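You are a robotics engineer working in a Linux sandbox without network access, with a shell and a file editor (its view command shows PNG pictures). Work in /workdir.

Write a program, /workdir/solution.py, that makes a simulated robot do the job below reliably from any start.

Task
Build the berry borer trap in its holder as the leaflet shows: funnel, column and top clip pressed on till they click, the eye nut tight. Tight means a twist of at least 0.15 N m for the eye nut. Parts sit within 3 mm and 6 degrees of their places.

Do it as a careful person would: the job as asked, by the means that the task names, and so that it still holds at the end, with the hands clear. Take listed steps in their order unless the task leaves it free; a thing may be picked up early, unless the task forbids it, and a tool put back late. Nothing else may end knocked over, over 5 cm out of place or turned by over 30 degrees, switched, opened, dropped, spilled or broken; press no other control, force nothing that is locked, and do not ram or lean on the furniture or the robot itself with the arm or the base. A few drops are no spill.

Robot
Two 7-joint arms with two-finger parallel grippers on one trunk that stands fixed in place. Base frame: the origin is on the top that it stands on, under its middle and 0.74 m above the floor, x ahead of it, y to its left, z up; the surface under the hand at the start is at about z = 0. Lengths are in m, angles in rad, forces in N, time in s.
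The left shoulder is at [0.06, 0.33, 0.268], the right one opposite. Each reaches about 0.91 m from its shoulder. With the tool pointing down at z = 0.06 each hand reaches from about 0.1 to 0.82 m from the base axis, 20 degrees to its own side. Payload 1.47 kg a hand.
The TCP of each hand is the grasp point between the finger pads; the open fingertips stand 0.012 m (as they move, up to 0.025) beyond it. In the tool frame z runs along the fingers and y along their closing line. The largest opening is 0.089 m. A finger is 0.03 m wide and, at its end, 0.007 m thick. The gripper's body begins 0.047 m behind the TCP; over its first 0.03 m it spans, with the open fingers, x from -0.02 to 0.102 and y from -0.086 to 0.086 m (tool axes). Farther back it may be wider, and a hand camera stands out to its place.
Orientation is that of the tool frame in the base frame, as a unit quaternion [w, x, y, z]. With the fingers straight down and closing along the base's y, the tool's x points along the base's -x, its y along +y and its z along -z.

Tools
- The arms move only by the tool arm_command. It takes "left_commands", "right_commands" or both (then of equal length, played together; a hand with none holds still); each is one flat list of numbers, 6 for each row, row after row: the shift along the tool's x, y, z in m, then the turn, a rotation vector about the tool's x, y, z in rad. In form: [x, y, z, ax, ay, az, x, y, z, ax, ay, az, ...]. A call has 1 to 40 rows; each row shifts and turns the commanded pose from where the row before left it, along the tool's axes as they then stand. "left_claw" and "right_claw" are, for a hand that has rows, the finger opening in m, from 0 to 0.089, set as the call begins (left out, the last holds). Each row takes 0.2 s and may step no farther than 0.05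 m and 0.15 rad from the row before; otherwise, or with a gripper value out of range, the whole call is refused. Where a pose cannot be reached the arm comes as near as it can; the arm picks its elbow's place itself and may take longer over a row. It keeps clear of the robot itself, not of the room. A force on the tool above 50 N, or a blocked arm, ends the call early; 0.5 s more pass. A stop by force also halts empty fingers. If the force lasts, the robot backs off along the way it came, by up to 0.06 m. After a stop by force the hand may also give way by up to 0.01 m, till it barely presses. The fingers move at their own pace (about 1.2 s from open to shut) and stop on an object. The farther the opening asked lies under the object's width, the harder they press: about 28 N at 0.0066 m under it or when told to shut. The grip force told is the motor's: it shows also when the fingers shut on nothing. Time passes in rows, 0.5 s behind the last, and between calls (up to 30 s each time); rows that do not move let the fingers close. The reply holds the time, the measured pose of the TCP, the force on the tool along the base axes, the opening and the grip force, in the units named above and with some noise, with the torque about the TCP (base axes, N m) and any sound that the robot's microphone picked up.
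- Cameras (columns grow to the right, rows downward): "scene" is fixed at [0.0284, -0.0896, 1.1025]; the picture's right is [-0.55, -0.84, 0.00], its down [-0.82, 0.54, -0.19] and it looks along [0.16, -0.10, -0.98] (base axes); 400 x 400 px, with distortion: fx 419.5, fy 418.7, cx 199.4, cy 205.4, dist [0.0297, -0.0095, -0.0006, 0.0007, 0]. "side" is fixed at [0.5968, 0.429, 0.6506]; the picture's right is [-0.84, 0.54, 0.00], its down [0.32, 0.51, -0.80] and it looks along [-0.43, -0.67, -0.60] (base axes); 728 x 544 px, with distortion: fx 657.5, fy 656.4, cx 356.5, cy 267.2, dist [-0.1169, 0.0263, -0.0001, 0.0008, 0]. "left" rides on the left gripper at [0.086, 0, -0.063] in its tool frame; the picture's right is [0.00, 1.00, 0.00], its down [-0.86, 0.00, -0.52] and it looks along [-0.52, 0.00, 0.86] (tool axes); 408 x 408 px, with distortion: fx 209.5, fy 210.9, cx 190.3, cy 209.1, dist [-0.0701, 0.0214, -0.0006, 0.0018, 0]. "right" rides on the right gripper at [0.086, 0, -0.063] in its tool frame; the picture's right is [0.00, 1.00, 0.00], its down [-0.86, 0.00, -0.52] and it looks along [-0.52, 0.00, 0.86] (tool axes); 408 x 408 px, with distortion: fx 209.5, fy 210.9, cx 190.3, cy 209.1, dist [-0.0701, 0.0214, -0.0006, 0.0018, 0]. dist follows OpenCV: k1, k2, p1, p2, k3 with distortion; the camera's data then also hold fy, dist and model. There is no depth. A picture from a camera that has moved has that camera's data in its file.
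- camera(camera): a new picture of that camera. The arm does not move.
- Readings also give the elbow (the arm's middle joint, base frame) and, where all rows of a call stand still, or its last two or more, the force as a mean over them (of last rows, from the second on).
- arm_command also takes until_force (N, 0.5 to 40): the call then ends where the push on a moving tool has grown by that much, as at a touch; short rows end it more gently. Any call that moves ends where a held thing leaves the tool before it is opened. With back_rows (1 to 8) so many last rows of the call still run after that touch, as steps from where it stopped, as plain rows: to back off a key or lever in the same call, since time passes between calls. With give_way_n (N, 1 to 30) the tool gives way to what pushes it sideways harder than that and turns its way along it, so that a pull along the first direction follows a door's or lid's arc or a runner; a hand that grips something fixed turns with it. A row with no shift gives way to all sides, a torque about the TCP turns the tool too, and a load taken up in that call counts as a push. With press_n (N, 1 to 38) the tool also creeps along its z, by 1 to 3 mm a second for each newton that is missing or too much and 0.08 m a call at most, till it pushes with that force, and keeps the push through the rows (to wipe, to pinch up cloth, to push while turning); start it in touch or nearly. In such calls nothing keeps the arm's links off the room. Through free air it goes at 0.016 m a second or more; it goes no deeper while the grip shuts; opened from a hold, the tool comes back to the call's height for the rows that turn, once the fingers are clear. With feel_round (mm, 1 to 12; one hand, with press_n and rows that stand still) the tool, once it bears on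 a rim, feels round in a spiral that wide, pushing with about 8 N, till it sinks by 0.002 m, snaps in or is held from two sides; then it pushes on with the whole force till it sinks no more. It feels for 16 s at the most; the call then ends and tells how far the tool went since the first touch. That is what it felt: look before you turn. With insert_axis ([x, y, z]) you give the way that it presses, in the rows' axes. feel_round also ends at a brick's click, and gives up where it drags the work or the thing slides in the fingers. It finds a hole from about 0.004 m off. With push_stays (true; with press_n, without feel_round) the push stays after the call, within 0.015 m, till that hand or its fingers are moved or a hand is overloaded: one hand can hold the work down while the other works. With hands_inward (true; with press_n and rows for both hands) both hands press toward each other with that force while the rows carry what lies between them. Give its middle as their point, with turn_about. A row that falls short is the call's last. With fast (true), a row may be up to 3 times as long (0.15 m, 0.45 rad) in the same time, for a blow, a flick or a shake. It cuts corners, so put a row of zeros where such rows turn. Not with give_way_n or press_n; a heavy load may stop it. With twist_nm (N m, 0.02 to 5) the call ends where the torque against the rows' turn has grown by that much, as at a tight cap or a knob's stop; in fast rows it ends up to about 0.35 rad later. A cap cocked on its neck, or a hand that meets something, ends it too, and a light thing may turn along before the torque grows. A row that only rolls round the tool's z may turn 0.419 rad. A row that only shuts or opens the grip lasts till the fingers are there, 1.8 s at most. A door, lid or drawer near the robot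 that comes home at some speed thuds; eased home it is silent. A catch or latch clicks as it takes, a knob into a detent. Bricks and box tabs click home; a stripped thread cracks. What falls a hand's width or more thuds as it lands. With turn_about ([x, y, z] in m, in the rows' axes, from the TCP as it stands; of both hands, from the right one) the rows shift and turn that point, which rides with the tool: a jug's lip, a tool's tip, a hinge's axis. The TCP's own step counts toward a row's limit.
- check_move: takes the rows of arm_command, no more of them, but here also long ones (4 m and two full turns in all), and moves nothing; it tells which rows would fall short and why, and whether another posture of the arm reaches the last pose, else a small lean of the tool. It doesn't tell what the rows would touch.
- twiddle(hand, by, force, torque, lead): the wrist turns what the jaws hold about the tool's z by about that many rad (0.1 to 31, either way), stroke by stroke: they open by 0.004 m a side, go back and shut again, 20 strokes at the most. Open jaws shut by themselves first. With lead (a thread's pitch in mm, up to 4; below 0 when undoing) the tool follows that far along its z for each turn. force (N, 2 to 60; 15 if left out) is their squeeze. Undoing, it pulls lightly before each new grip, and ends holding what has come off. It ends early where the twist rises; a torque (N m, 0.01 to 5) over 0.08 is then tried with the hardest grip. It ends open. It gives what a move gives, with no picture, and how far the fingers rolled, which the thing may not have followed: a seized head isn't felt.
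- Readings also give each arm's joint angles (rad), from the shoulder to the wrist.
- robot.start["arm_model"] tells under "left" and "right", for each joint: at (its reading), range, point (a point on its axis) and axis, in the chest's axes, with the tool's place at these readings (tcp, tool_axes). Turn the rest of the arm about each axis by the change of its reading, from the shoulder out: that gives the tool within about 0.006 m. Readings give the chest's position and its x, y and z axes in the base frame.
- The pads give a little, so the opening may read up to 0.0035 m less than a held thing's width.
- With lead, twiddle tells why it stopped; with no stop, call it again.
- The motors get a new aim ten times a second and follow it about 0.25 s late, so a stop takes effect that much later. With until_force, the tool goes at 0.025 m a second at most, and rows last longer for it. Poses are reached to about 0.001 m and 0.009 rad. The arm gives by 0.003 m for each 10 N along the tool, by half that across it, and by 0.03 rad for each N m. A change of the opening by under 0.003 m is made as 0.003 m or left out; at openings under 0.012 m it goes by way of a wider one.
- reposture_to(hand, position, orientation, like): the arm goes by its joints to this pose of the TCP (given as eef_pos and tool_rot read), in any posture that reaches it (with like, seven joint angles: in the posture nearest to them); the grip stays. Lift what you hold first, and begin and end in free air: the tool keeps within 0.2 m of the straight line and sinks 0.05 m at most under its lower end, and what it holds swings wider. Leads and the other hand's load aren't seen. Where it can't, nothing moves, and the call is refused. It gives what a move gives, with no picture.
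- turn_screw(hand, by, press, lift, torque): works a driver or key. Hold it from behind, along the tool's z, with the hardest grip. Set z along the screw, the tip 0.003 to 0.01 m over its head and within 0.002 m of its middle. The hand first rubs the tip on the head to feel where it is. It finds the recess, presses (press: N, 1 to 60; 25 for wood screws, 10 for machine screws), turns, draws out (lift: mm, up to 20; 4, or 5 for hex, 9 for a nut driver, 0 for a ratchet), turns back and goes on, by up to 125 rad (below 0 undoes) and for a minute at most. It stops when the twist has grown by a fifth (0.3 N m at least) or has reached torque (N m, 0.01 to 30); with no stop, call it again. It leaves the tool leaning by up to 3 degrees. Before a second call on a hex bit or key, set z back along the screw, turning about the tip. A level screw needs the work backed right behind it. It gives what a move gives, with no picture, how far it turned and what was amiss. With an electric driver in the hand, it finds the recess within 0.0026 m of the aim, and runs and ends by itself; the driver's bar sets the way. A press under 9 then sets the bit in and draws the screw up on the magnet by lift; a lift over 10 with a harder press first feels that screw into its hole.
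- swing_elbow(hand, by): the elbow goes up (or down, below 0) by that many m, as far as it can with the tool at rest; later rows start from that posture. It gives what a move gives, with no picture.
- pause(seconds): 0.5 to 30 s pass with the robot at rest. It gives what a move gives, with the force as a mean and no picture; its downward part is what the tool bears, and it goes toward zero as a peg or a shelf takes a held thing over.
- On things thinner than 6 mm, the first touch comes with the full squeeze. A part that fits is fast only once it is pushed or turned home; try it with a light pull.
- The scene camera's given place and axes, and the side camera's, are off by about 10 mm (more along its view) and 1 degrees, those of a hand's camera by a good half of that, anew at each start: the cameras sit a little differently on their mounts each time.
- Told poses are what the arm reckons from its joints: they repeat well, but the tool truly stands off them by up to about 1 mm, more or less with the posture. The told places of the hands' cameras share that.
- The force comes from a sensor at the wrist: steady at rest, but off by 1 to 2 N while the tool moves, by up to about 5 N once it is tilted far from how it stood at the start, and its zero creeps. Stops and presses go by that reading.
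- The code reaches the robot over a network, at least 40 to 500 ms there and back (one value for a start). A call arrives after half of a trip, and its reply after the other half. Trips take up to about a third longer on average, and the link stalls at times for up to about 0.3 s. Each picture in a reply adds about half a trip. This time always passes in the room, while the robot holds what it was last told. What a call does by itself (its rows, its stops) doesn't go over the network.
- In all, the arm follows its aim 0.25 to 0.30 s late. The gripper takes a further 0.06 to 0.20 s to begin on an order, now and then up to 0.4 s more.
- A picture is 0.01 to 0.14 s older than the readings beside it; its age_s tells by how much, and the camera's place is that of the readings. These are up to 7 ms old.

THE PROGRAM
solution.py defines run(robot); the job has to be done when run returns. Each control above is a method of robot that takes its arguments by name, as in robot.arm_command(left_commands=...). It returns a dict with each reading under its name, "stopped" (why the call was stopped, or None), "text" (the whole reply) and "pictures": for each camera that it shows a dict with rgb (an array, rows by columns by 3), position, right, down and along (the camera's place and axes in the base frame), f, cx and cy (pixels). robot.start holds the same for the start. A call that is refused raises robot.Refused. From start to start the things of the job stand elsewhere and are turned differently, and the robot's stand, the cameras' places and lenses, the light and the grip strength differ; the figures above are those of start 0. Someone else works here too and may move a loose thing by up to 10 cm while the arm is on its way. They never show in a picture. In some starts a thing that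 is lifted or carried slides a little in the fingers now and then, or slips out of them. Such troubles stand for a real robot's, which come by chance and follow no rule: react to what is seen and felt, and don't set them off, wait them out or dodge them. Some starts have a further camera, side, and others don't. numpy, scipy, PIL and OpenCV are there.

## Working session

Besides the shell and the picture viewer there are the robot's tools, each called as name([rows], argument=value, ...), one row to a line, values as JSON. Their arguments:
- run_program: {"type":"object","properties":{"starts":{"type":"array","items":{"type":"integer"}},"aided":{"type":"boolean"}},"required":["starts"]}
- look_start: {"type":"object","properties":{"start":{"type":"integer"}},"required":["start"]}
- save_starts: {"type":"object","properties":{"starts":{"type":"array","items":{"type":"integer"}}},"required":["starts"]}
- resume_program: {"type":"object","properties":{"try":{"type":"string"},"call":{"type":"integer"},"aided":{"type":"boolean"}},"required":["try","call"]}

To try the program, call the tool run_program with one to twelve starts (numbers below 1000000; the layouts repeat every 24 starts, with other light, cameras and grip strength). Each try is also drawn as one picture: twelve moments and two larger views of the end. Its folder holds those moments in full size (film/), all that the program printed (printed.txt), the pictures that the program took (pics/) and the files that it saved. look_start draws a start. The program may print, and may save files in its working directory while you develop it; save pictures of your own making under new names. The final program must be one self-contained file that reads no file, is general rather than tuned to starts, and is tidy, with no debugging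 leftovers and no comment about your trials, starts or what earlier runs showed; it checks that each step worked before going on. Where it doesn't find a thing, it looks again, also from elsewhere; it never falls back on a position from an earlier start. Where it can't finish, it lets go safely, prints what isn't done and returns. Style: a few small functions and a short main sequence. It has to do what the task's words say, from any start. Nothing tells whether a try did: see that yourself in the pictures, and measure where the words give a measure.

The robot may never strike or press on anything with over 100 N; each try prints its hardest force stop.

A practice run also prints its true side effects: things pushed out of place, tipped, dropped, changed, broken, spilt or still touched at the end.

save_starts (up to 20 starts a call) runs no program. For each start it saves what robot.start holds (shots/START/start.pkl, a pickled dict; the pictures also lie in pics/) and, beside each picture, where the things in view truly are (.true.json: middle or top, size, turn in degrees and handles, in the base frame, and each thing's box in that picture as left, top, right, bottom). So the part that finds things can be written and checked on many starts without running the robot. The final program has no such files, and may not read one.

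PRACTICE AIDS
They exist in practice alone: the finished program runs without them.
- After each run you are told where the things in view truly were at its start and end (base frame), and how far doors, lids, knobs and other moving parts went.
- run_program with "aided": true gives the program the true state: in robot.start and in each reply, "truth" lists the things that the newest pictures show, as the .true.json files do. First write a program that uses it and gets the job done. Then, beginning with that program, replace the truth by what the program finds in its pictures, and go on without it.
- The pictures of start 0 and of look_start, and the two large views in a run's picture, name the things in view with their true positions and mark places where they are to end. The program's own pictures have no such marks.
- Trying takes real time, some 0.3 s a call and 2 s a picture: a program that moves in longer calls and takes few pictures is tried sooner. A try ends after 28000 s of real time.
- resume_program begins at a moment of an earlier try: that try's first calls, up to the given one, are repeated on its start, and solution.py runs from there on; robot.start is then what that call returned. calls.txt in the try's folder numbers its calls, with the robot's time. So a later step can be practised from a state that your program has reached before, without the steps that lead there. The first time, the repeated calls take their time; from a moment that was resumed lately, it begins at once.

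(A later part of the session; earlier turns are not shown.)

View /tmp/a.png

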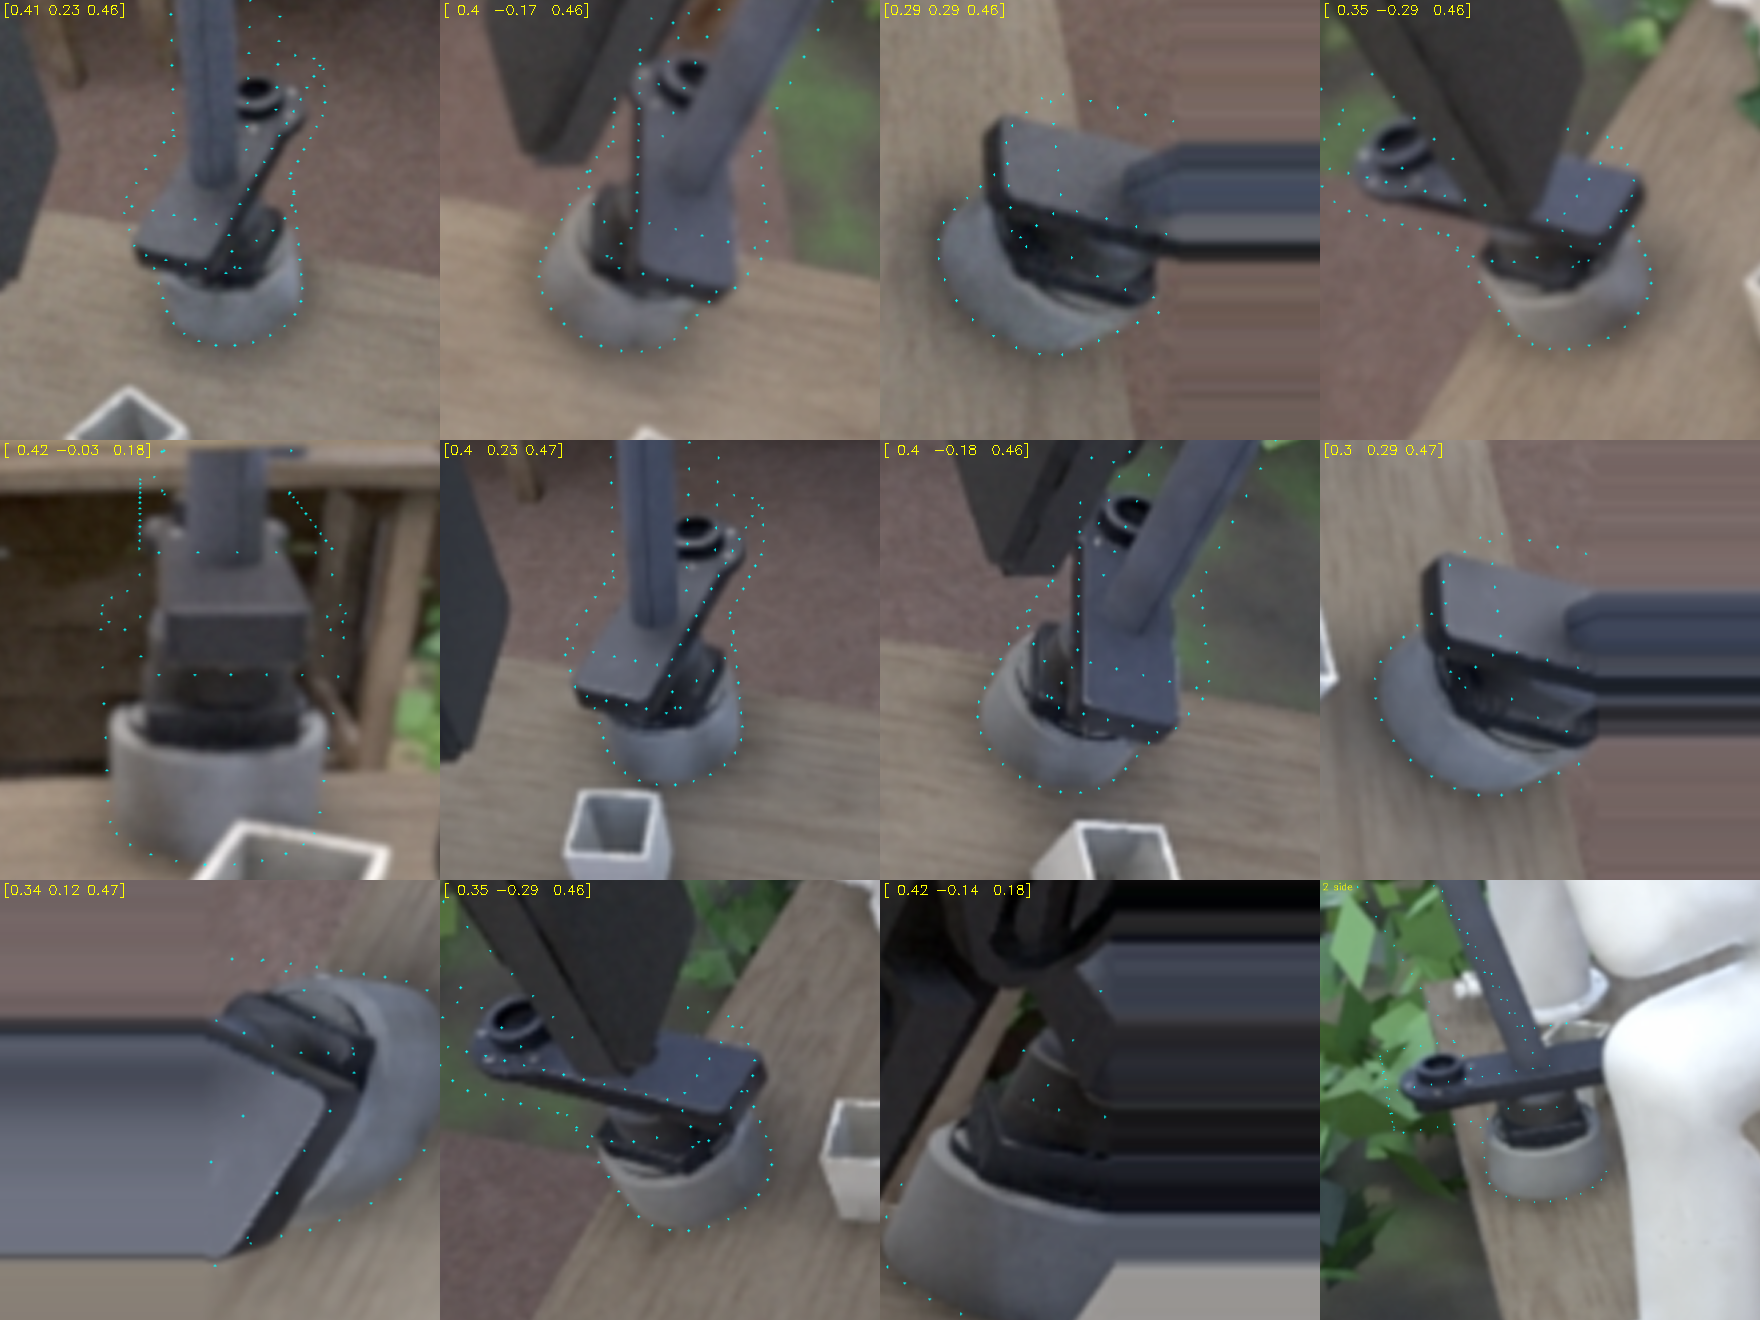

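```bash
cd /workdir && wc -l src/*.py && cat src/a_poses.py src/b_shapes.py src/c_things.py
```

```text
   82 src/a_poses.py
  123 src/b_shapes.py
  156 src/c_things.py
  245 src/d_sight.py
  305 src/e_arms.py
  140 src/f_cell.py
  403 src/g_job.py
 1454 total
"""Build the berry borer trap in its holder.

Every thing is a small solid model whose edges are fitted to the pictures of the hand cameras.
One hand sets a part while the other watches from the side, so the part is aligned to its seat
as both are seen; a part that lies the wrong way round is passed from hand to hand.
"""
import itertools
from dataclasses import dataclass
from functools import cached_property

import cv2
import numpy as np
from scipy import ndimage
from scipy.sparse.csgraph import dijkstra
from scipy.spatial.distance import cdist
from scipy.spatial.transform import Rotation

PI = np.pi
MM = 0.001
DEG = PI / 180
X, Y, Z = np.eye(3)


class Trouble(Exception):
    """A step did not go as planned."""


# ---------------------------------------------------------------- poses (4 x 4 matrices, or stacks of them)

def unit(v):
    return v / np.linalg.norm(v, axis=-1, keepdims=True)


def pose(position=(0, 0, 0), turn=(0, 0, 0)):
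    """The pose at a position, turned by a rotation vector or a rotation matrix."""
    T = np.eye(4)
    T[:3, :3] = turn if np.ndim(turn) == 2 else cv2.Rodrigues(np.array(turn, float))[0]
    T[:3, 3] = position
    return T


def shift(x=0.0, y=0.0, z=0.0):
    return pose((x, y, z))


def spin(axis, angle):
    return pose(turn=axis * angle)


def spins(count):
    return np.array([spin(Z, 2 * PI * k / count) for k in range(count)])


inv = np.linalg.inv


def apply(T, points):
    return points @ T[:3, :3].T + T[:3, 3]


def turn_of(T):
    return Rotation.from_matrix(T[..., :3, :3]).as_rotvec()


def lean_of(T, upright=Z):
    """The angle between a pose's z axis and a direction."""
    return np.arccos(np.clip(T[..., :3, 2] @ upright, -1, 1))


def gap(A, B):
    """Distance and angle between two poses."""
    distance, chord = np.linalg.norm((A - B)[..., :3, 3], axis=-1), np.linalg.norm((A - B)[..., :3, :3], axis=(-2, -1))
    return distance, 2 * np.arcsin(np.minimum(chord / 8 ** 0.5, 1))


def between(A, B, share):
    """The pose that share of the straight way from A to B."""
    return pose(A[:3, 3] + share * (B[:3, 3] - A[:3, 3]), (A @ pose(turn=share * turn_of(inv(A) @ B)))[:3, :3])


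DOWN = spin(X, PI)


# ---------------------------------------------------------------- solids

def polygon(corners):
    angles = np.arange(corners) * 2 * PI / corners
    return np.c_[np.cos(angles), np.sin(angles)] / 2


SQUARE, ROUND, DISC = np.array([[1, -1], [1, 1], [-1, 1], [-1, -1]]) / 2, polygon(24), polygon(48)


def loft(outline, *levels):
    """A convex solid: an outline, scaled and lifted by each (size, z) of levels. Sizes in mm."""
    return np.array([np.c_[outline * size, np.full(len(outline), z)] for size, z in levels]) * MM


def box(x, y, z):
    """A box between the given bounds, in mm."""
    return loft(SQUARE * [x[1] - x[0], y[1] - y[0]] + [sum(x) / 2, sum(y) / 2], (1, z[0]), (1, z[1]))


def fourfold(*solids):
    return [apply(turn, solid) for turn in spins(4) for solid in solids]


def tube(outer, inner, z):
    return fourfold(box((inner / 2, outer / 2), (-outer / 2, outer / 2), z))


def hoop(radius, thickness, z):
    """A ring that stands in the x-z plane, as twelve straight pieces."""
    section = loft(polygon(12), (thickness, 0))[0] + radius * MM * X
    sections = [apply(shift(z=z * MM) @ spin(Y, -k * PI / 6), section) for k in range(13)]
    return [np.array(pair) for pair in zip(sections, sections[1:])]


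def bounding_planes(solid):
    """The planes (normal, offset) of a solid's bottom, its sides and its top."""
    ahead = np.roll(solid, -1, 1)
    sides = np.cross(ahead[:-1] - solid[1:], ahead[1:] - solid[:-1]).reshape(-1, 3)
    caps = np.cross(solid[[0, -1], 1] - solid[[0, -1], 0], solid[[0, -1], 2] - solid[[0, -1], 1])
    normals = unit(np.vstack([-caps[0], sides, caps[1]]))
    return np.c_[normals, (normals @ solid.reshape(-1, 3).T).max(1)]


def edges_of(solid):
    """Each edge as (from, to, index of one face, index of the other)."""
    rings, corners = solid.shape[:2]

    def face(ring, corner):
        return min(1 + ring * corners + corner % corners, 1 + (rings - 1) * corners) if ring >= 0 else 0

    for ring, corner in itertools.product(range(rings), range(corners)):
        yield solid[ring, corner], solid[ring, (corner + 1) % corners], face(ring - 1, corner), face(ring, corner)
        if ring < rings - 1:
            yield solid[ring, corner], solid[ring + 1, corner], face(ring, corner - 1), face(ring, corner)


class Shape:
    """A union of convex solids."""

    def __init__(self, *solids):
        self.solids = solids
        planes = [bounding_planes(solid) for solid in solids]
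        self.normals, self.offsets = np.vstack(planes)[:, :3], np.vstack(planes)[:, 3]
        self.starts = np.cumsum([0] + [len(p) for p in planes[:-1]])
        self.corners = np.vstack([solid.reshape(-1, 3) for solid in solids])
        self.low, self.high = self.corners.min(0), self.corners.max(0)
        self.middle, self.radius = (self.low + self.high) / 2, np.linalg.norm(self.high - self.low) / 2

    def box_distance(self, points):
        x, y, z = outside = np.abs(points - self.middle).T - (self.high - self.middle)[:, None]
        return np.sqrt((np.maximum(outside, 0) ** 2).sum(0)) + np.minimum(np.maximum(x, np.maximum(y, z)), 0)

    def distance(self, points):
        """A close lower bound of each point's distance, below zero inside."""
        return np.maximum.reduceat(points @ self.normals.T - self.offsets, self.starts, axis=1).min(1)

    def hides(self, points, eye, margin):
        """Whether the shape, grown by a margin, lies between each point and the eye."""
        rate = (eye - points) @ self.normals.T + 1e-12
        share = (self.offsets + margin - points @ self.normals.T) / rate
        enter = np.maximum.reduceat(np.where(rate < 0, share, 0), self.starts, axis=1)
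        leave = np.minimum.reduceat(np.where(rate > 0, share, 1), self.starts, axis=1)
        return (np.maximum(enter, 0) < np.minimum(leave, 1)).any(1)

    @cached_property
    def edges(self):
        """Points along the free edges, each with its edge's direction and the normals of its two faces."""
        samples = []
        for solid, start in zip(self.solids, self.starts):
            for a, b, i, j in edges_of(solid):
                count = max(1, round(np.linalg.norm(b - a) / (1 * MM + self.radius / 40)))
                faces = self.normals[start + i], self.normals[start + j]
                samples += [(a + (b - a) * (k + 0.5) / count, unit(b - a), *faces) for k in range(count)]
        points, along, first, second = samples = np.array(samples).transpose(1, 0, 2)
        free = [self.distance(points + 0.2 * MM * (one - 0.4 * other)) > 0
                for one, other in ((first, second), (second, first))]
        return samples[:, free[0] & free[1]]

    def outline(self, eye):
        """The edge points that show from the eye as a contour or a sharp crease, and their directions."""
        points, along, first, second = self.edges
        a, b = ((eye - points) * first).sum(1), ((eye - points) * second).sum(1)
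        crease = (np.minimum(a, b) > 0) & ((first * second).sum(1) < 0.5)
        index = np.flatnonzero((a * b < 0) | crease)
        index = index[~self.hides(points[index], eye, -0.1 * MM)]
        return points[index], along[index]

    @cached_property
    def filling(self):
        """Points spread through the inside."""
        points = np.random.default_rng(0).uniform(self.low, self.high, (4000, 3))
        return points[self.distance(points) < 0][:60]

    @cached_property
    def balls(self):
        """Balls (x, y, z, radius) that cover the shape."""
        points = np.vstack([self.corners, self.edges[0]])
        cells = np.unique(np.floor((points - self.middle) / (0.3 * self.radius)), axis=0, return_inverse=True)[1]
        groups = [points[cells.ravel() == cell] for cell in range(cells.max() + 1)]
        return np.array([(*g.mean(0), np.linalg.norm(g - g.mean(0), axis=1).max()) for g in groups])


# ---------------------------------------------------------------- the gripper

def tip_depth(width):
    """How far the fingertips stand beyond the TCP at this opening."""
    return np.sqrt(0.055 ** 2 - (width / 2 - 0.009) ** 2) - 0.030


def hand_balls(width):
    """Balls (x, y, z, radius) that cover the gripper at each opening, in the tool frame; the last two, its camera."""
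    finger = [(x, 3.5, -z, 3.5) for x in (-11.5, -4, 4, 11.5) for z in (3.5, 11, 19)]
    finger += [(x, 8, -z, 8) for x in (-7, 7) for z in (28, 40)] + [(0, 12, -52, 16), (0, 24, -70, 16)]
    finger = np.array(finger) * MM + np.stack([0 * width, width / 2, tip_depth(width), 0 * width], -1)[..., None, :]
    body = np.array([(0, y * side, z, r) for side in (1, -1) for y, z, r in ((20, -68, 24), (22, -95, 36))]
                    + [(0, 0, -130, 50), (-40, 0, -85, 28), (58, 0, -88, 14), (91, 0, -70, 22)]) * MM
    return np.concatenate([finger, finger * [1, -1, 1, 1], np.broadcast_to(body, np.shape(width) + body.shape)], -2)


def carried(poses, balls):
    """Balls given in a frame, at each pose of that frame."""
    centres = balls[..., :3] @ np.swapaxes(poses[..., :3, :3], -1, -2) + poses[..., None, :3, 3]
    return np.concatenate([centres, np.broadcast_to(balls[..., 3:], centres.shape[:-1] + (1,))], -1)


def room_between(balls, others):
    """The least distance between two sets of balls, for each row of them."""
    if others.ndim == 2:
        distances = cdist(others[:, :3], balls[..., :3].reshape(-1, 3)) - others[:, 3:]
        return (distances.min(0).reshape(balls.shape[:-1]) - balls[..., 3]).min(-1)
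    offsets = balls[..., None, :3] - others[..., None, :, :3]
    return (np.sqrt(np.einsum("...i,...i", offsets, offsets)) - balls[..., 3:] - others[..., None, :, 3]).min((-1, -2))


def room_among(balls, things, enough=0.05):
    """The least distance between a set of balls and some things, for each row of balls."""
    rows = balls.reshape(-1, *balls.shape[-2:])
    least = np.full(len(rows), enough)
    for thing in things:
        bulk, reach = thing.kind.bulk, rows[..., 3] + thing.kind.berth
        room = cdist(apply(thing.pose, bulk.middle[None]), rows.reshape(-1, 4)[:, :3]).reshape(reach.shape) - bulk.radius - reach
        for distance in (bulk.box_distance, bulk.distance):
            near = (room < least[:, None]) & (least[:, None] > -0.01)
            if near.any():
                room[near] = np.maximum(room[near], distance(apply(inv(thing.pose), rows[near][:, :3])) - reach[near])
        least = np.minimum(least, room.min(1))
    return least.reshape(balls.shape[:-2])


# ---------------------------------------------------------------- the things of the job

GRIP = np.dtype([("tool", float, (4, 4)), ("width", float), ("cost", float)])  # tool: its pose in the thing's frame
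AJAR = 14 * MM  # how much wider than a thing the fingers open


@dataclass(eq=False)
class Kind:
    """A kind of thing, in its own frame: z up from its foot."""
    name: str
    shape: Shape
    colour: tuple = ()
    symmetry: int = 4  # how many turns about z look alike
    tilts: tuple = ((0, 0),)  # the ways it can lie, the usual one first: degrees about z, then degrees of tipping
    pinches: tuple = ()  # where fingers can hold it: (x, z, closing axis, width, bite, cost), in mm
    berth: float = 0.0  # how much wider the arms keep from it
    bulk: Shape = None  # what the arms keep from, where that is more than what is seen

    def __post_init__(self):
        self.bulk = self.bulk or self.shape

    @cached_property
    def rests(self):
        """Its poses at rest on the bench, with its middle over the origin."""
        turns = [spin(X, tip * DEG) @ spin(Z, about * DEG) @ pose(-self.shape.middle) for about, tip in self.tilts]
        return [shift(z=-apply(turn, self.bulk.corners)[:, 2].min()) @ turn for turn in turns]

    @cached_property
    def grips(self):
        """Grips from all sides of each pinch that leave the rest of the thing untouched."""
        grips = []
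        for x, z, axis, width, bite, cost in self.pinches:
            straight = pose((x * MM, 0, z * MM), np.c_[np.cross(axis, -Z), axis, -Z])
            for angle, flip, aside, share in itertools.product(range(0, 360, 15), spins(2), (0, -9, 9), (1, 0.55)):
                tip = straight @ spin(Y, angle * DEG) @ flip @ shift(aside * MM, 0, share * bite * MM)
                grips.append((tip @ shift(z=-tip_depth(width * MM)), width * MM,
                              cost + 0.04 * abs(aside) + 1.2 * (1 - share)))
        grips = np.array(grips, GRIP)
        hands = [carried(grips["tool"] @ shift(z=-back), hand_balls(grips["width"] + wider))
                 for back, wider in ((0, 2 * MM), (0, AJAR), (12 * MM, AJAR), (25 * MM, AJAR))]
        return grips[room_among(np.concatenate(hands, 1), [Thing(self, np.eye(4))], 2 * MM) > 0.2 * MM]


@dataclass(eq=False)
class Thing:
    kind: Kind
    pose: np.ndarray

    @property
    def middle(self):
        return apply(self.pose, self.kind.shape.middle)

    @property
    def name(self):
        return self.kind.name


# Colours against the bench's, as logarithms of brightness, red to green and yellow to blue: (mean, spread).
WHITE = (0.5, -0.11, -0.17), (0.45, 0.07, 0.08)
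BLACK = (-0.6, -0.11, -0.2), (0.3, 0.07, 0.09)
STEEL = (0.05, -0.17, -0.29), (0.4, 0.07, 0.1)
GREEN = (-0.2, -0.6, -0.05), (0.5, 0.22, 0.15)
RED = (-0.4, 0.85, 0.32), (0.5, 0.3, 0.2)
YELLOW = (-0.1, 0.04, 0.7), (0.5, 0.1, 0.28)
WOOD = (0.57, 0.015, 0.12), (0.22, 0.06, 0.07)

HOLDER = Kind("holder", Shape(*tube(110, 51.6, (8, 33)), loft(SQUARE, (106, 0), (106, 8.1))), WOOD)
RACK = Kind("rack", Shape(box((-35, 35), (-90, 90), (0, 20))), ((0.2, 0.15, 0.3), (0.3, 0.1, 0.13)), 2)
SHEET = shift(0, -0.0962, 0.003) @ spin(X, 60.7 * DEG)
LEAFLET = Kind("leaflet", Shape(apply(SHEET, box((-210, 210), (0, 302), (-2, 0)))), WHITE, 1, berth=6 * MM,
               bulk=Shape(np.array([box((-210, 210), (-97, 97), (0, 0))[0], box((-210, 210), (50, 56), (267, 267))[0]])))
JAR = Kind("catch jar", Shape(*tube(50, 44.6, (0, 62)), loft(SQUARE, (48, 0.1), (48, 4))), WHITE,
           tilts=((0, 0), (0, 90), (0, 180)), pinches=((0, 50, Y, 50, 14, 0), (0, 14, Y, 50, 14, 0.5)))
STRAINER = Kind("lift strainer", Shape(*tube(42, 36, (0, 9)), loft(SQUARE, (40, 0.1), (40, 2)),
                                       loft(ROUND, (6, 1), (6, 62)), loft(ROUND, (9, 61), (13, 63), (13, 76), (9, 78))),
                GREEN, tilts=((0, 0), (0, 102)), pinches=((0, 70, Y, 13, 8, 0), (0, 30, Y, 6, 10, 0.5), (0, 4.5, Y, 42, 8, 1)))
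FUNNEL = Kind("funnel", Shape(loft(SQUARE, (57, 0), (57, 14.4)), loft(DISC, (43, 14), (43, 23.6)),
                              loft(DISC, (43, 23.5), (134, 49.7)), loft(SQUARE, (26, 48), (26, 50)),
                              loft(SQUARE, (17, 49), (17, 66.4), (13.5, 68.2)),
                              *fourfold(box((0, 65.3), (-5, 5), (48.7, 50)), box((62.3, 65.3), (-4.8, 4.8), (49, 76)),
                                        box((52, 65.3), (1.8, 4.8), (49, 76)), box((52, 65.3), (-4.8, -1.8), (49, 76)))),
              RED, tilts=((0, 0), (0, 52), (0, 180)), pinches=((0, 60, Y, 17, 8.5, 0), (0, 7, Y, 57, 6, 0.5)))
COLUMN = Kind("column", Shape(*tube(24, 18.4, (0, 85)), *fourfold(box((11, 18), (1.85, 4.85), (0, 73)),
                                                                 box((11, 18), (-4.85, -1.85), (0, 73)))),
              BLACK, tilts=((0, 90), (45, 90), (0, 0), (0, 180)),
              pinches=((0, 60, Y, 36, 10, 0), (0, 42, Y, 36, 10, 0.3), (0, 18, Y, 36, 10, 0.5), (15, 30, Y, 9.7, 2.3, 1.5)))
VANE = Kind("vane", Shape(box((-24.5, 24.5), (-1.5, 1.5), (0, 72))), RED, 2, tilts=((0, 90),),
            pinches=((0, 56, Y, 3, 12, 0), (0, 16, Y, 3, 12, 0.5), (0, 18, X, 49, 1.6, 1), (0, 54, X, 49, 1.6, 1)))
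SLOTS = [shift(0, y * MM, 4 * MM) for y in (-54, -18, 18, 54)]
ROW = Kind("row of vanes", Shape(*[apply(slot, box((-24.5, 24.5), (-1.5, 1.5), (16, 72))) for slot in SLOTS]), RED, 2,
           bulk=RACK.shape)
VIAL = Kind("lure vial", Shape(loft(ROUND, (16, 0), (16, 42)), loft(ROUND, (14, 41), (14, 50.3), (10.6, 52))), YELLOW, 12,
            tilts=((0, 0), (0, 90), (0, 180)), pinches=((0, 37, Y, 16, 7, 0), (0, 10, Y, 16, 7, 0.5)))
CLIP = Kind("top clip", Shape(loft(SQUARE, (31, 0), (31, 33)), loft(ROUND, (6, 32), (6, 57)),
                              *fourfold(box((0, 28), (-4, 4), (0, 3.5)))),
            WHITE, tilts=((0, 0), (0, 112), (45, 90)), pinches=((0, 22, Y, 31, 12, 0), (0, 48, Y, 6, 8, 0.8)))
ROOF = Kind("rain roof", Shape(loft(DISC, (136, 0), (136, 3), (38, 20)), loft(ROUND, (30, 19), (30, 31))), GREEN, 12,
            tilts=((0, 0), (0, 152), (0, 180)), pinches=((0, 27, Y, 30, 5.5, 0),))
NUT = Kind("eye nut", Shape(loft(ROUND, (22, 0), (22, 13)), *hoop(11, 6, 24.2)), STEEL, 2, tilts=((0, 110), (0, 0)),
           pinches=((0, 26, Y, 6, 9, 0), (0, 7, X, 22, 7, 0.5)))

BENCH = Kind("bench", Shape(box((-2000, 2000), (-2000, 2000), (-100, 0))), ((4.7, 0.1, 0.17), (0.6, 0.11, 0.15)))
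CLUTTER = Kind("whatever is not yet found", Shape(box((250, 2000), (-2000, 2000), (0, 280))))
WALL = Kind("wall", Shape(box((-2000, 2000), (0, 300), (0, 650))))
MAST = Kind("camera mast", Shape(loft(ROUND, (105, 0), (105, 90)), box((-125, 55), (-35, 35), (80, 120)),
                                 apply(shift(-0.02, 0, 0.1) @ spin(Y, -0.38), box((-25, 25), (-25, 25), (0, 900)))),
            berth=12 * MM)
```

```bash
cd /workdir && cat src/e_arms.py
```

```text
# ---------------------------------------------------------------- arms

CAMERA = pose((0.086, 0, -0.063), unit(np.array([[0, 1, 0], [-0.856, 0, -0.517], [-0.517, 0, 0.856]])).T)


class Chain:
    """Kinematics of one arm, for many postures at once."""

    def __init__(self, start, hand):
        model = start["arm_model"][hand]
        chest = pose(start["chest position"], np.array(start["chest axes"]).T)
        self.at, (self.low, self.high) = np.array(model["at"]), np.array(model["range"]).T
        self.points = apply(chest, np.array(model["point"]))
        self.axes = unit(np.array(model["axis"]) @ chest[:3, :3].T)
        self.tool = chest @ pose(model["tcp"], Rotation.from_matrix(np.array(model["tool_axes"]).T).as_matrix())
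        x, y, _ = self.points[0]
        self.base = np.array([(x, y, z, 0.066) for z in (0, 0.05, 0.1, 0.15, 0.2)] + [(x - 0.075, y, 0.03, 0.035)])

    def forward(self, q):
        """Tool poses, joint points and joint axes of the postures q."""
        R, t = np.tile(np.eye(3), (len(q), 1, 1)), np.zeros((len(q), 3))
        points, axes = np.empty((2, len(q), 7, 3))
        for i, angle in enumerate((q - self.at).T):
            points[:, i], axes[:, i] = R @ self.points[i] + t, R @ self.axes[i]
            R = R @ Rotation.from_rotvec(angle[:, None] * self.axes[i]).as_matrix()
            t = points[:, i] - R @ self.points[i]
        T = np.tile(np.eye(4), (len(q), 1, 1))
        T[:, :3, :3], T[:, :3, 3] = R, t
        return T @ self.tool, points, axes

    def spare(self, q):
        """How far each posture is from the nearest joint limit."""
        return np.minimum(q - self.low, self.high - q).min(-1)

    def solve(self, goals, q, rounds=10, swivel=None):
        """Postures near q that reach the goals, and whether they do; swivel draws the third joint to a value."""
        for i in range(rounds):
            T, points, axes = self.forward(q)
            error = np.c_[goals[:, :3, 3] - T[:, :3, 3], 0.3 * turn_of(goals @ T.transpose(0, 2, 1))][..., None]
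            J = np.concatenate([np.cross(axes, T[:, None, :3, 3] - points), 0.3 * axes], 2).transpose(0, 2, 1)
            wish = np.zeros((len(q), 7, 1))
            if swivel is not None and i < rounds - 6:
                wish[:, 2, 0] = swivel - q[:, 2]
            Jt = J.transpose(0, 2, 1)
            step = (wish + Jt @ np.linalg.solve(J @ Jt + 2e-4 * np.eye(6), error - J @ wish))[..., 0]
            q = q + step * np.minimum(1, 0.5 / (np.abs(step).max(1, keepdims=True) + 1e-9))
            if swivel is not None:
                q[:, 4::2] = (q[:, 4::2] + PI) % (2 * PI) - PI
        return q, (np.linalg.norm(error[..., 0], axis=1) < MM) & (self.spare(q) > 0.07)

    def postures(self, goals):
        """Postures that reach the goals, with several elbow swivels and wrist flips, and their goals' indices."""
        index, swivel, flip = np.array(list(itertools.product(range(len(goals)), (0, -0.6, 0.6), (0, 1)))).T
        index, sense = index.astype(int), np.sign(self.axes[0, 2])
        wrist = goals[index, :3, 3] - 0.25 * goals[index, :3, 2] - self.points[0]
        q = np.tile([0, -0.2, 0, 1.8, 0, 1.4, 0], (len(index), 1))
        q[:, 0] = (np.arctan2(wrist[:, 1], wrist[:, 0]) - 0.9 * swivel) * sense
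        q[:, 2], q[:, 4], q[:, 5] = swivel * sense, flip * PI, 1.4 - 2.4 * flip
        roll = self.forward(q)[0][:, :3, :3].transpose(0, 2, 1) @ goals[index, :3, :3]
        q[:, 6] = np.arctan2(roll[:, 1, 0] - roll[:, 0, 1], roll[:, 0, 0] + roll[:, 1, 1]) * sense
        q, good = self.solve(goals[index], q, 22, swivel * sense)
        return index[good], q[good]

    def links(self, q):
        """The tool poses, and balls that cover the shoulder and upper arm, the forearm, and the wrist."""
        T, p, a = self.forward(q)
        upper = [(p[:, 1] + s * a[:, 1], 0.068) for s in (-0.035, 0.035)]
        upper += [(p[:, 1] + s * (p[:, 3] - p[:, 1]), 0.085) for s in (0.35, 0.7)]
        fore = [(p[:, 3] + s * (p[:, 5] - p[:, 3]), r) for s, r in ((0, 0.1), (0.25, 0.1), (0.5, 0.085), (0.75, 0.08))]
        wrist = [(p[:, 5], 0.075)] + [(p[:, 6] - s * T[:, :3, 2], 0.055) for s in (0.1, 0.04)]
        return T, *(np.stack([np.c_[c, np.full(len(q), r)] for c, r in part], 1) for part in (upper, fore, wrist))


class Arm:
    """One arm with its gripper and its camera."""

    def __init__(self, cell, hand):
        self.cell, self.hand, self.chain = cell, hand, Chain(cell.state, hand)
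        self.aim = self.tool  # the commanded pose, from which rows count
        self.mount = Slack((4 * MM, 4 * MM, 10 * MM), 0.7)  # how the camera truly sits
        self.load = self.hold = None  # the held thing, and its pose in the tool frame
        self.failures = []  # tool poses that it did not get to

    def reading(self, name):
        return np.array(self.cell.state[f"{self.hand}_{name}"])

    @property
    def other(self):
        return next(arm for arm in self.cell.arms if arm is not self)

    @property
    def tool(self):
        return pose(self.reading("eef_pos"), Rotation.from_quat(np.roll(self.reading("tool_rot"), -1)).as_matrix())

    @property
    def posture(self):
        return self.reading("joint angles")

    def tool_balls(self):
        balls = hand_balls(self.reading("width"))
        return np.vstack([balls, carried(self.hold, self.load.kind.shape.balls)]) if self.load else balls

    def body(self, q=None, tool_balls=None):
        """Balls that cover the arm, its hand and its load: as it stands, or in given postures."""
        T, *links = self.chain.links(self.posture[None] if q is None else q)
        balls = np.concatenate([*links, carried(T, self.tool_balls() if tool_balls is None else tool_balls)], 1)
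        return balls[0] if q is None else balls

    def others_balls(self, beside):
        """The part of the other arm that cannot make way, and further balls."""
        return np.vstack([self.other.chain.base, [*self.other.chain.points[1], 0.11]] + ([] if beside is None else [beside]))

    def room(self, q, tool_balls, things, beside=None):
        """For each posture, the least distance to some things, to the robot itself and to further balls."""
        T, upper, fore, wrist = self.chain.links(q)
        hand = np.concatenate([wrist, carried(T, tool_balls)], 1)
        moving = np.concatenate([upper[:, 2:], fore, hand], 1)
        return np.min([room_among(moving, things), room_between(moving, self.others_balls(beside)),
                       room_between(hand, self.chain.base), room_between(hand, upper),
                       room_between(hand[:, 3:], fore[:, :3]) + 0.03], 0)

    def reach(self, ways, tool_balls, things, costs=0.0, beside=None, count=60):
        """For the cheapest of some ways, the best posture to begin each, and the cost: infinite where there is none.

        A way is a row of tool poses, short straight moves apart.
        """
        balls = np.broadcast_to(tool_balls, (len(ways), *tool_balls.shape[-2:]))
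        best, totals, costs = np.zeros((len(ways), 7)), np.full(len(ways), np.inf), np.broadcast_to(costs, len(ways))
        tried = np.argsort(costs, kind="stable")[:np.isfinite(costs).sum()]
        for k in (1, 0)[-ways.shape[1]:]:
            hands = carried(ways[tried[:25 * count], k], balls[tried[:25 * count]])
            tried = tried[:25 * count][(room_among(hands, things, MM) > 0)
                                       & (room_between(hands, self.others_balls(beside)) > 0)]
        tried = tried[:count]
        if len(tried):
            index, q = self.chain.postures(ways[tried, 0])
            index, further, room, spare = tried[index], q, np.inf, np.inf
            for poses in np.moveaxis(ways[index], 1, 0) if len(q) else ():
                before, (further, good) = further, self.chain.solve(poses, further, 8)
                good &= np.abs(further - before).max(1) < 1
                room = np.minimum(room, np.where(good, self.room(further, balls[index], things, beside), -1))
                spare = np.minimum(spare, self.chain.spare(further))
            cost = (0.4 * np.abs(q[:, 2]) + 0.1 * np.abs(q[:, 4]) + 0.03 * np.abs(q - self.posture).sum(1)
                    + 3 * np.maximum(0.3 - spare, 0) + np.where(room > 0, 0.004 / (room + 0.003), np.inf))
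            order = np.argsort(-cost)
            best[index[order]], totals[index[order]] = q[order], cost[order]
        for failed in self.failures:
            distance, angle = gap(ways, failed)
            totals += 2 * ((distance < 0.02) & (angle < 0.3)).any(1)
        return best, totals + costs

    def steer(self, goal, control, **arguments):
        """Call a control that takes the tool toward a pose; tells why the move was stopped, if it was."""
        stopped = self.cell.call(control, **arguments)["stopped"]
        self.aim = between(goal, self.tool, 0.3 if gap(goal, self.tool)[0] < 1.2 * MM and not stopped else 1)
        if self.load:
            self.load.pose = self.tool @ self.hold
        for arm in self.cell.arms:
            if arm.load and arm.reading("width") < MM:
                self.cell.lose(arm.load)
        return stopped

    def glide(self, goal, step=0.025, turn=0.1, **options):
        """Move straight toward a pose, in rows of a given size; tells why the move was stopped, if it was."""
        distance, angle = gap(self.aim, goal)
        count = max(1, int(np.ceil(max(distance / step, angle / turn))))
        way = [between(self.aim, goal, i / count) for i in range(min(count, 40) + 1)]
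        rows = [inv(a) @ b for a, b in zip(way, way[1:])]
        commands = {f"{self.hand}_commands": [round(float(v), 7) for row in rows for v in (*row[:3, 3], *turn_of(row))]}
        stopped = self.steer(way[-1], "arm_command", **commands, **options)
        if count > 40 and not stopped and gap(way[-1], self.tool)[0] < 5 * MM:
            return self.glide(goal, step, turn, **options)
        return stopped

    def move(self, goal):
        """Move straight to a pose through free air."""
        for _ in range(2):
            stopped = self.glide(goal)
            if stopped:
                break
            if gap(goal, self.tool)[0] < 4 * MM:
                return
        self.failures.append(goal)
        raise Trouble(f"the {self.hand} hand did not get there ({stopped or 'out of reach'})")

    def touch(self, goal, force, step=1.5 * MM):
        """Move slowly toward a pose, till something pushes back; tells whether it did."""
        return bool(self.glide(goal, step, until_force=force))

    def open(self, width):
        self.glide(self.aim, **{f"{self.hand}_claw": float(np.clip(width, 0, 0.089))})

    def back_off(self, part):
        """If the hand is close to something, or to where a part was, draw it straight up or back along the fingers."""
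        poses = np.array([self.tool, shift(z=0.06) @ self.tool, self.tool @ shift(z=-0.05)])
        things = self.cell.obstacles(part) + ([] if self.cell.carrier(part) else [part])
        room = room_among(carried(poses, self.tool_balls()), things, 0.02)
        if room.argmax():
            self.glide(poses[room.argmax()], 5 * MM, until_force=10)

    def leg_is_free(self, a, b, ends, room_at):
        """Whether the joints may run straight from a to b; less room will do near the ends (x, y, z, room)."""
        q = np.linspace(a, b, int(np.abs(a - b).max() / 0.04) + 3)
        path = self.chain.forward(q)[0][:, :3, 3]
        astray = cdist(path, np.linspace(path[0], path[-1], 20)).min(1).max()
        if astray > 0.17 or path[:, 2].min() < min(path[0, 2], path[-1, 2]) - 0.04:
            return False
        need = np.minimum((0.15 * cdist(path, ends[:, :3]) + ends[:, 3] - 2 * MM).min(1), 0.025)
        return (room_at(q) > need).all()

    def waypoints(self, ends, count):
        """Postures to travel by: the ends drawn back, up and inward, and others scattered about and between them."""
        inward = np.array([0.35, self.chain.points[0, 1] / 2, 0])
        moved = [pose(rise * Z + pull * (inward - T[:3, 3] * [1, 1, 0])) @ T @ shift(z=-back)
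                 for T in self.chain.forward(ends)[0]
                 for back, rise, pull in ((0, 0.05, 0), (0, 0.14, 0), (0.07, 0, 0), (0.12, 0.1, 0), (0, 0.2, 0.4))]
        q, good = self.chain.solve(np.array(moved), np.repeat(ends, 5, 0))
        a, b = self.cell.random.choice(q[:5], count), self.cell.random.choice(q[5:], count)
        share, spread = self.cell.random.uniform((-0.3, 0.1), (1.3, 0.55), (count, 2)).T[..., None]
        scattered = a + np.clip(share, 0, 1) * (b - a) + spread * self.cell.random.normal(size=(count, 7))
        return np.vstack([q[good], scattered[self.chain.spare(scattered) > 0.07]])

    def go_by_joints(self, q):
        T = self.chain.forward(q[None])[0][0]
        quaternion = np.roll(Rotation.from_matrix(T[:3, :3]).as_quat(), 1)
        stopped = self.steer(T, "reposture_to", hand=self.hand, position=T[:3, 3].tolist(),
                             orientation=quaternion.tolist(), like=q.tolist())
        if stopped:
            raise Trouble(f"the {self.hand} arm was stopped on its way ({stopped})")

    def travel(self, goals, costs, count):
        """Take a short free way over so many waypoints to one of some postures, the cheap first; tells which, or None."""
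        balls, things, beside = self.tool_balls(), self.cell.obstacles(self.load), self.other.body()

        def room_at(q):
            return self.room(q, balls, things, beside)

        nodes = np.vstack([self.posture, goals])
        ends = np.c_[self.chain.forward(nodes)[0][:, :3, 3], room_at(nodes)]
        costs = np.where(ends[1:, 3] > 0, 4 * costs, np.inf)
        ends, waypoints = ends[np.r_[True, ends[1:, 3] > 0]], self.waypoints(nodes, count)
        nodes = np.vstack([nodes, waypoints[room_at(waypoints) > 0.01]])
        lengths, here, free = cdist(*[nodes * [1.5, 1.5, 1, 1, 0.6, 0.6, 0.3]] * 2) + 0.5, 0, set()
        for _ in range(3 * count):
            distances, before = dijkstra(lengths, indices=here, return_predecessors=True)
            totals = distances[1:len(goals) + 1] + costs
            way = [totals.argmin() + 1]
            if way == [here] or np.isinf(totals.min()):
                break
            while way[0] != here:
                way.insert(0, before[way[0]])
            leg = next((leg for leg in zip(way, way[1:]) if leg not in free), None)
            if leg and self.leg_is_free(*nodes[list(leg)], ends, room_at):
                free.add(leg)
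                continue
            if not leg:
                try:
                    self.go_by_joints(nodes[way[1]])
                    here = way[1]
                    continue
                except self.cell.robot.Refused:
                    leg = here, way[1]
            lengths[leg] = lengths[leg[::-1]] = np.inf
            lengths[:, list(leg)] += 0.15  # so that a hard goal is given up for an easier one
        return here - 1 if 0 < here <= len(goals) else None

    def make_room(self, q, way, margin):
        """Have the other arm retire if it is within a margin of a way that begins in a posture."""
        wanted = self.body(self.chain.solve(way, np.tile(q, (len(way), 1)))[0]).reshape(-1, 4)
        if room_between(wanted, self.other.body()) < margin and not self.other.retire(wanted):
            self.retire()
            self.other.retire(wanted)

    def go_to_any(self, ways, costs=0.0, beside=None, tool_balls=None):
        """Go to the beginning of the most convenient of some ways; tells which, or None.

        The other arm makes room, unless the ways are to lead past given balls.
        """
        tool_balls, things = self.tool_balls() if tool_balls is None else tool_balls, self.cell.obstacles(self.load)
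        for count, margin in ((50, 0.012), (400, 0.3)):
            q, totals = self.reach(ways, tool_balls, things, costs, beside, count)
            if beside is None and np.isfinite(totals.min()):
                self.make_room(q[totals.argmin()], ways[totals.argmin()], margin)
                q, totals = self.reach(ways, tool_balls, things, np.where(np.isfinite(totals), costs, np.inf), self.other.body(), count)
            best = np.argsort(totals)[:np.isfinite(totals).sum()]
            best = best[~np.tril(cdist(q[best, :6], q[best, :6]) < 0.3, -1).any(1)][:12]
            reached = self.travel(q[best], totals[best], count // 2 + 20) if len(best) else None
            if reached is not None:
                return best[reached]
        return None

    def retire(self, wanted=np.zeros((0, 4))):
        """Go up and to the arm's own side, out of the other's way and of the room that it wants; tells whether it did."""
        choices = np.array(list(itertools.product(range(-15, 106, 20), (0.3, 0.2), (0.35, 0.5), range(4))))
        side, base = np.sign(self.chain.points[0, 1]), self.chain.points[0] * [1, 1, 0]
        goals = np.array([pose(base, side * swing * DEG * Z) @ shift(out, 0, high) @ DOWN @ spin(Z, roll * PI / 2)
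                          for swing, out, high, roll in choices])
        costs = np.abs(choices[:, :3] - (55, 0.3, 0.35)) @ (0.01, 2, 2)
        return self.go_to_any(goals[:, None], costs, np.vstack([self.other.body(), wanted])) is not None

    def look(self):
        robot = [arm.chain.base for arm in self.cell.arms]
        robot += [arm.body(None, hand_balls(arm.reading("width"))[:-2 if arm is self else None]) for arm in self.cell.arms]
        return View(self.cell.call("camera", camera=self.hand)["pictures"][self.hand], self.mount, np.vstack(robot))
```

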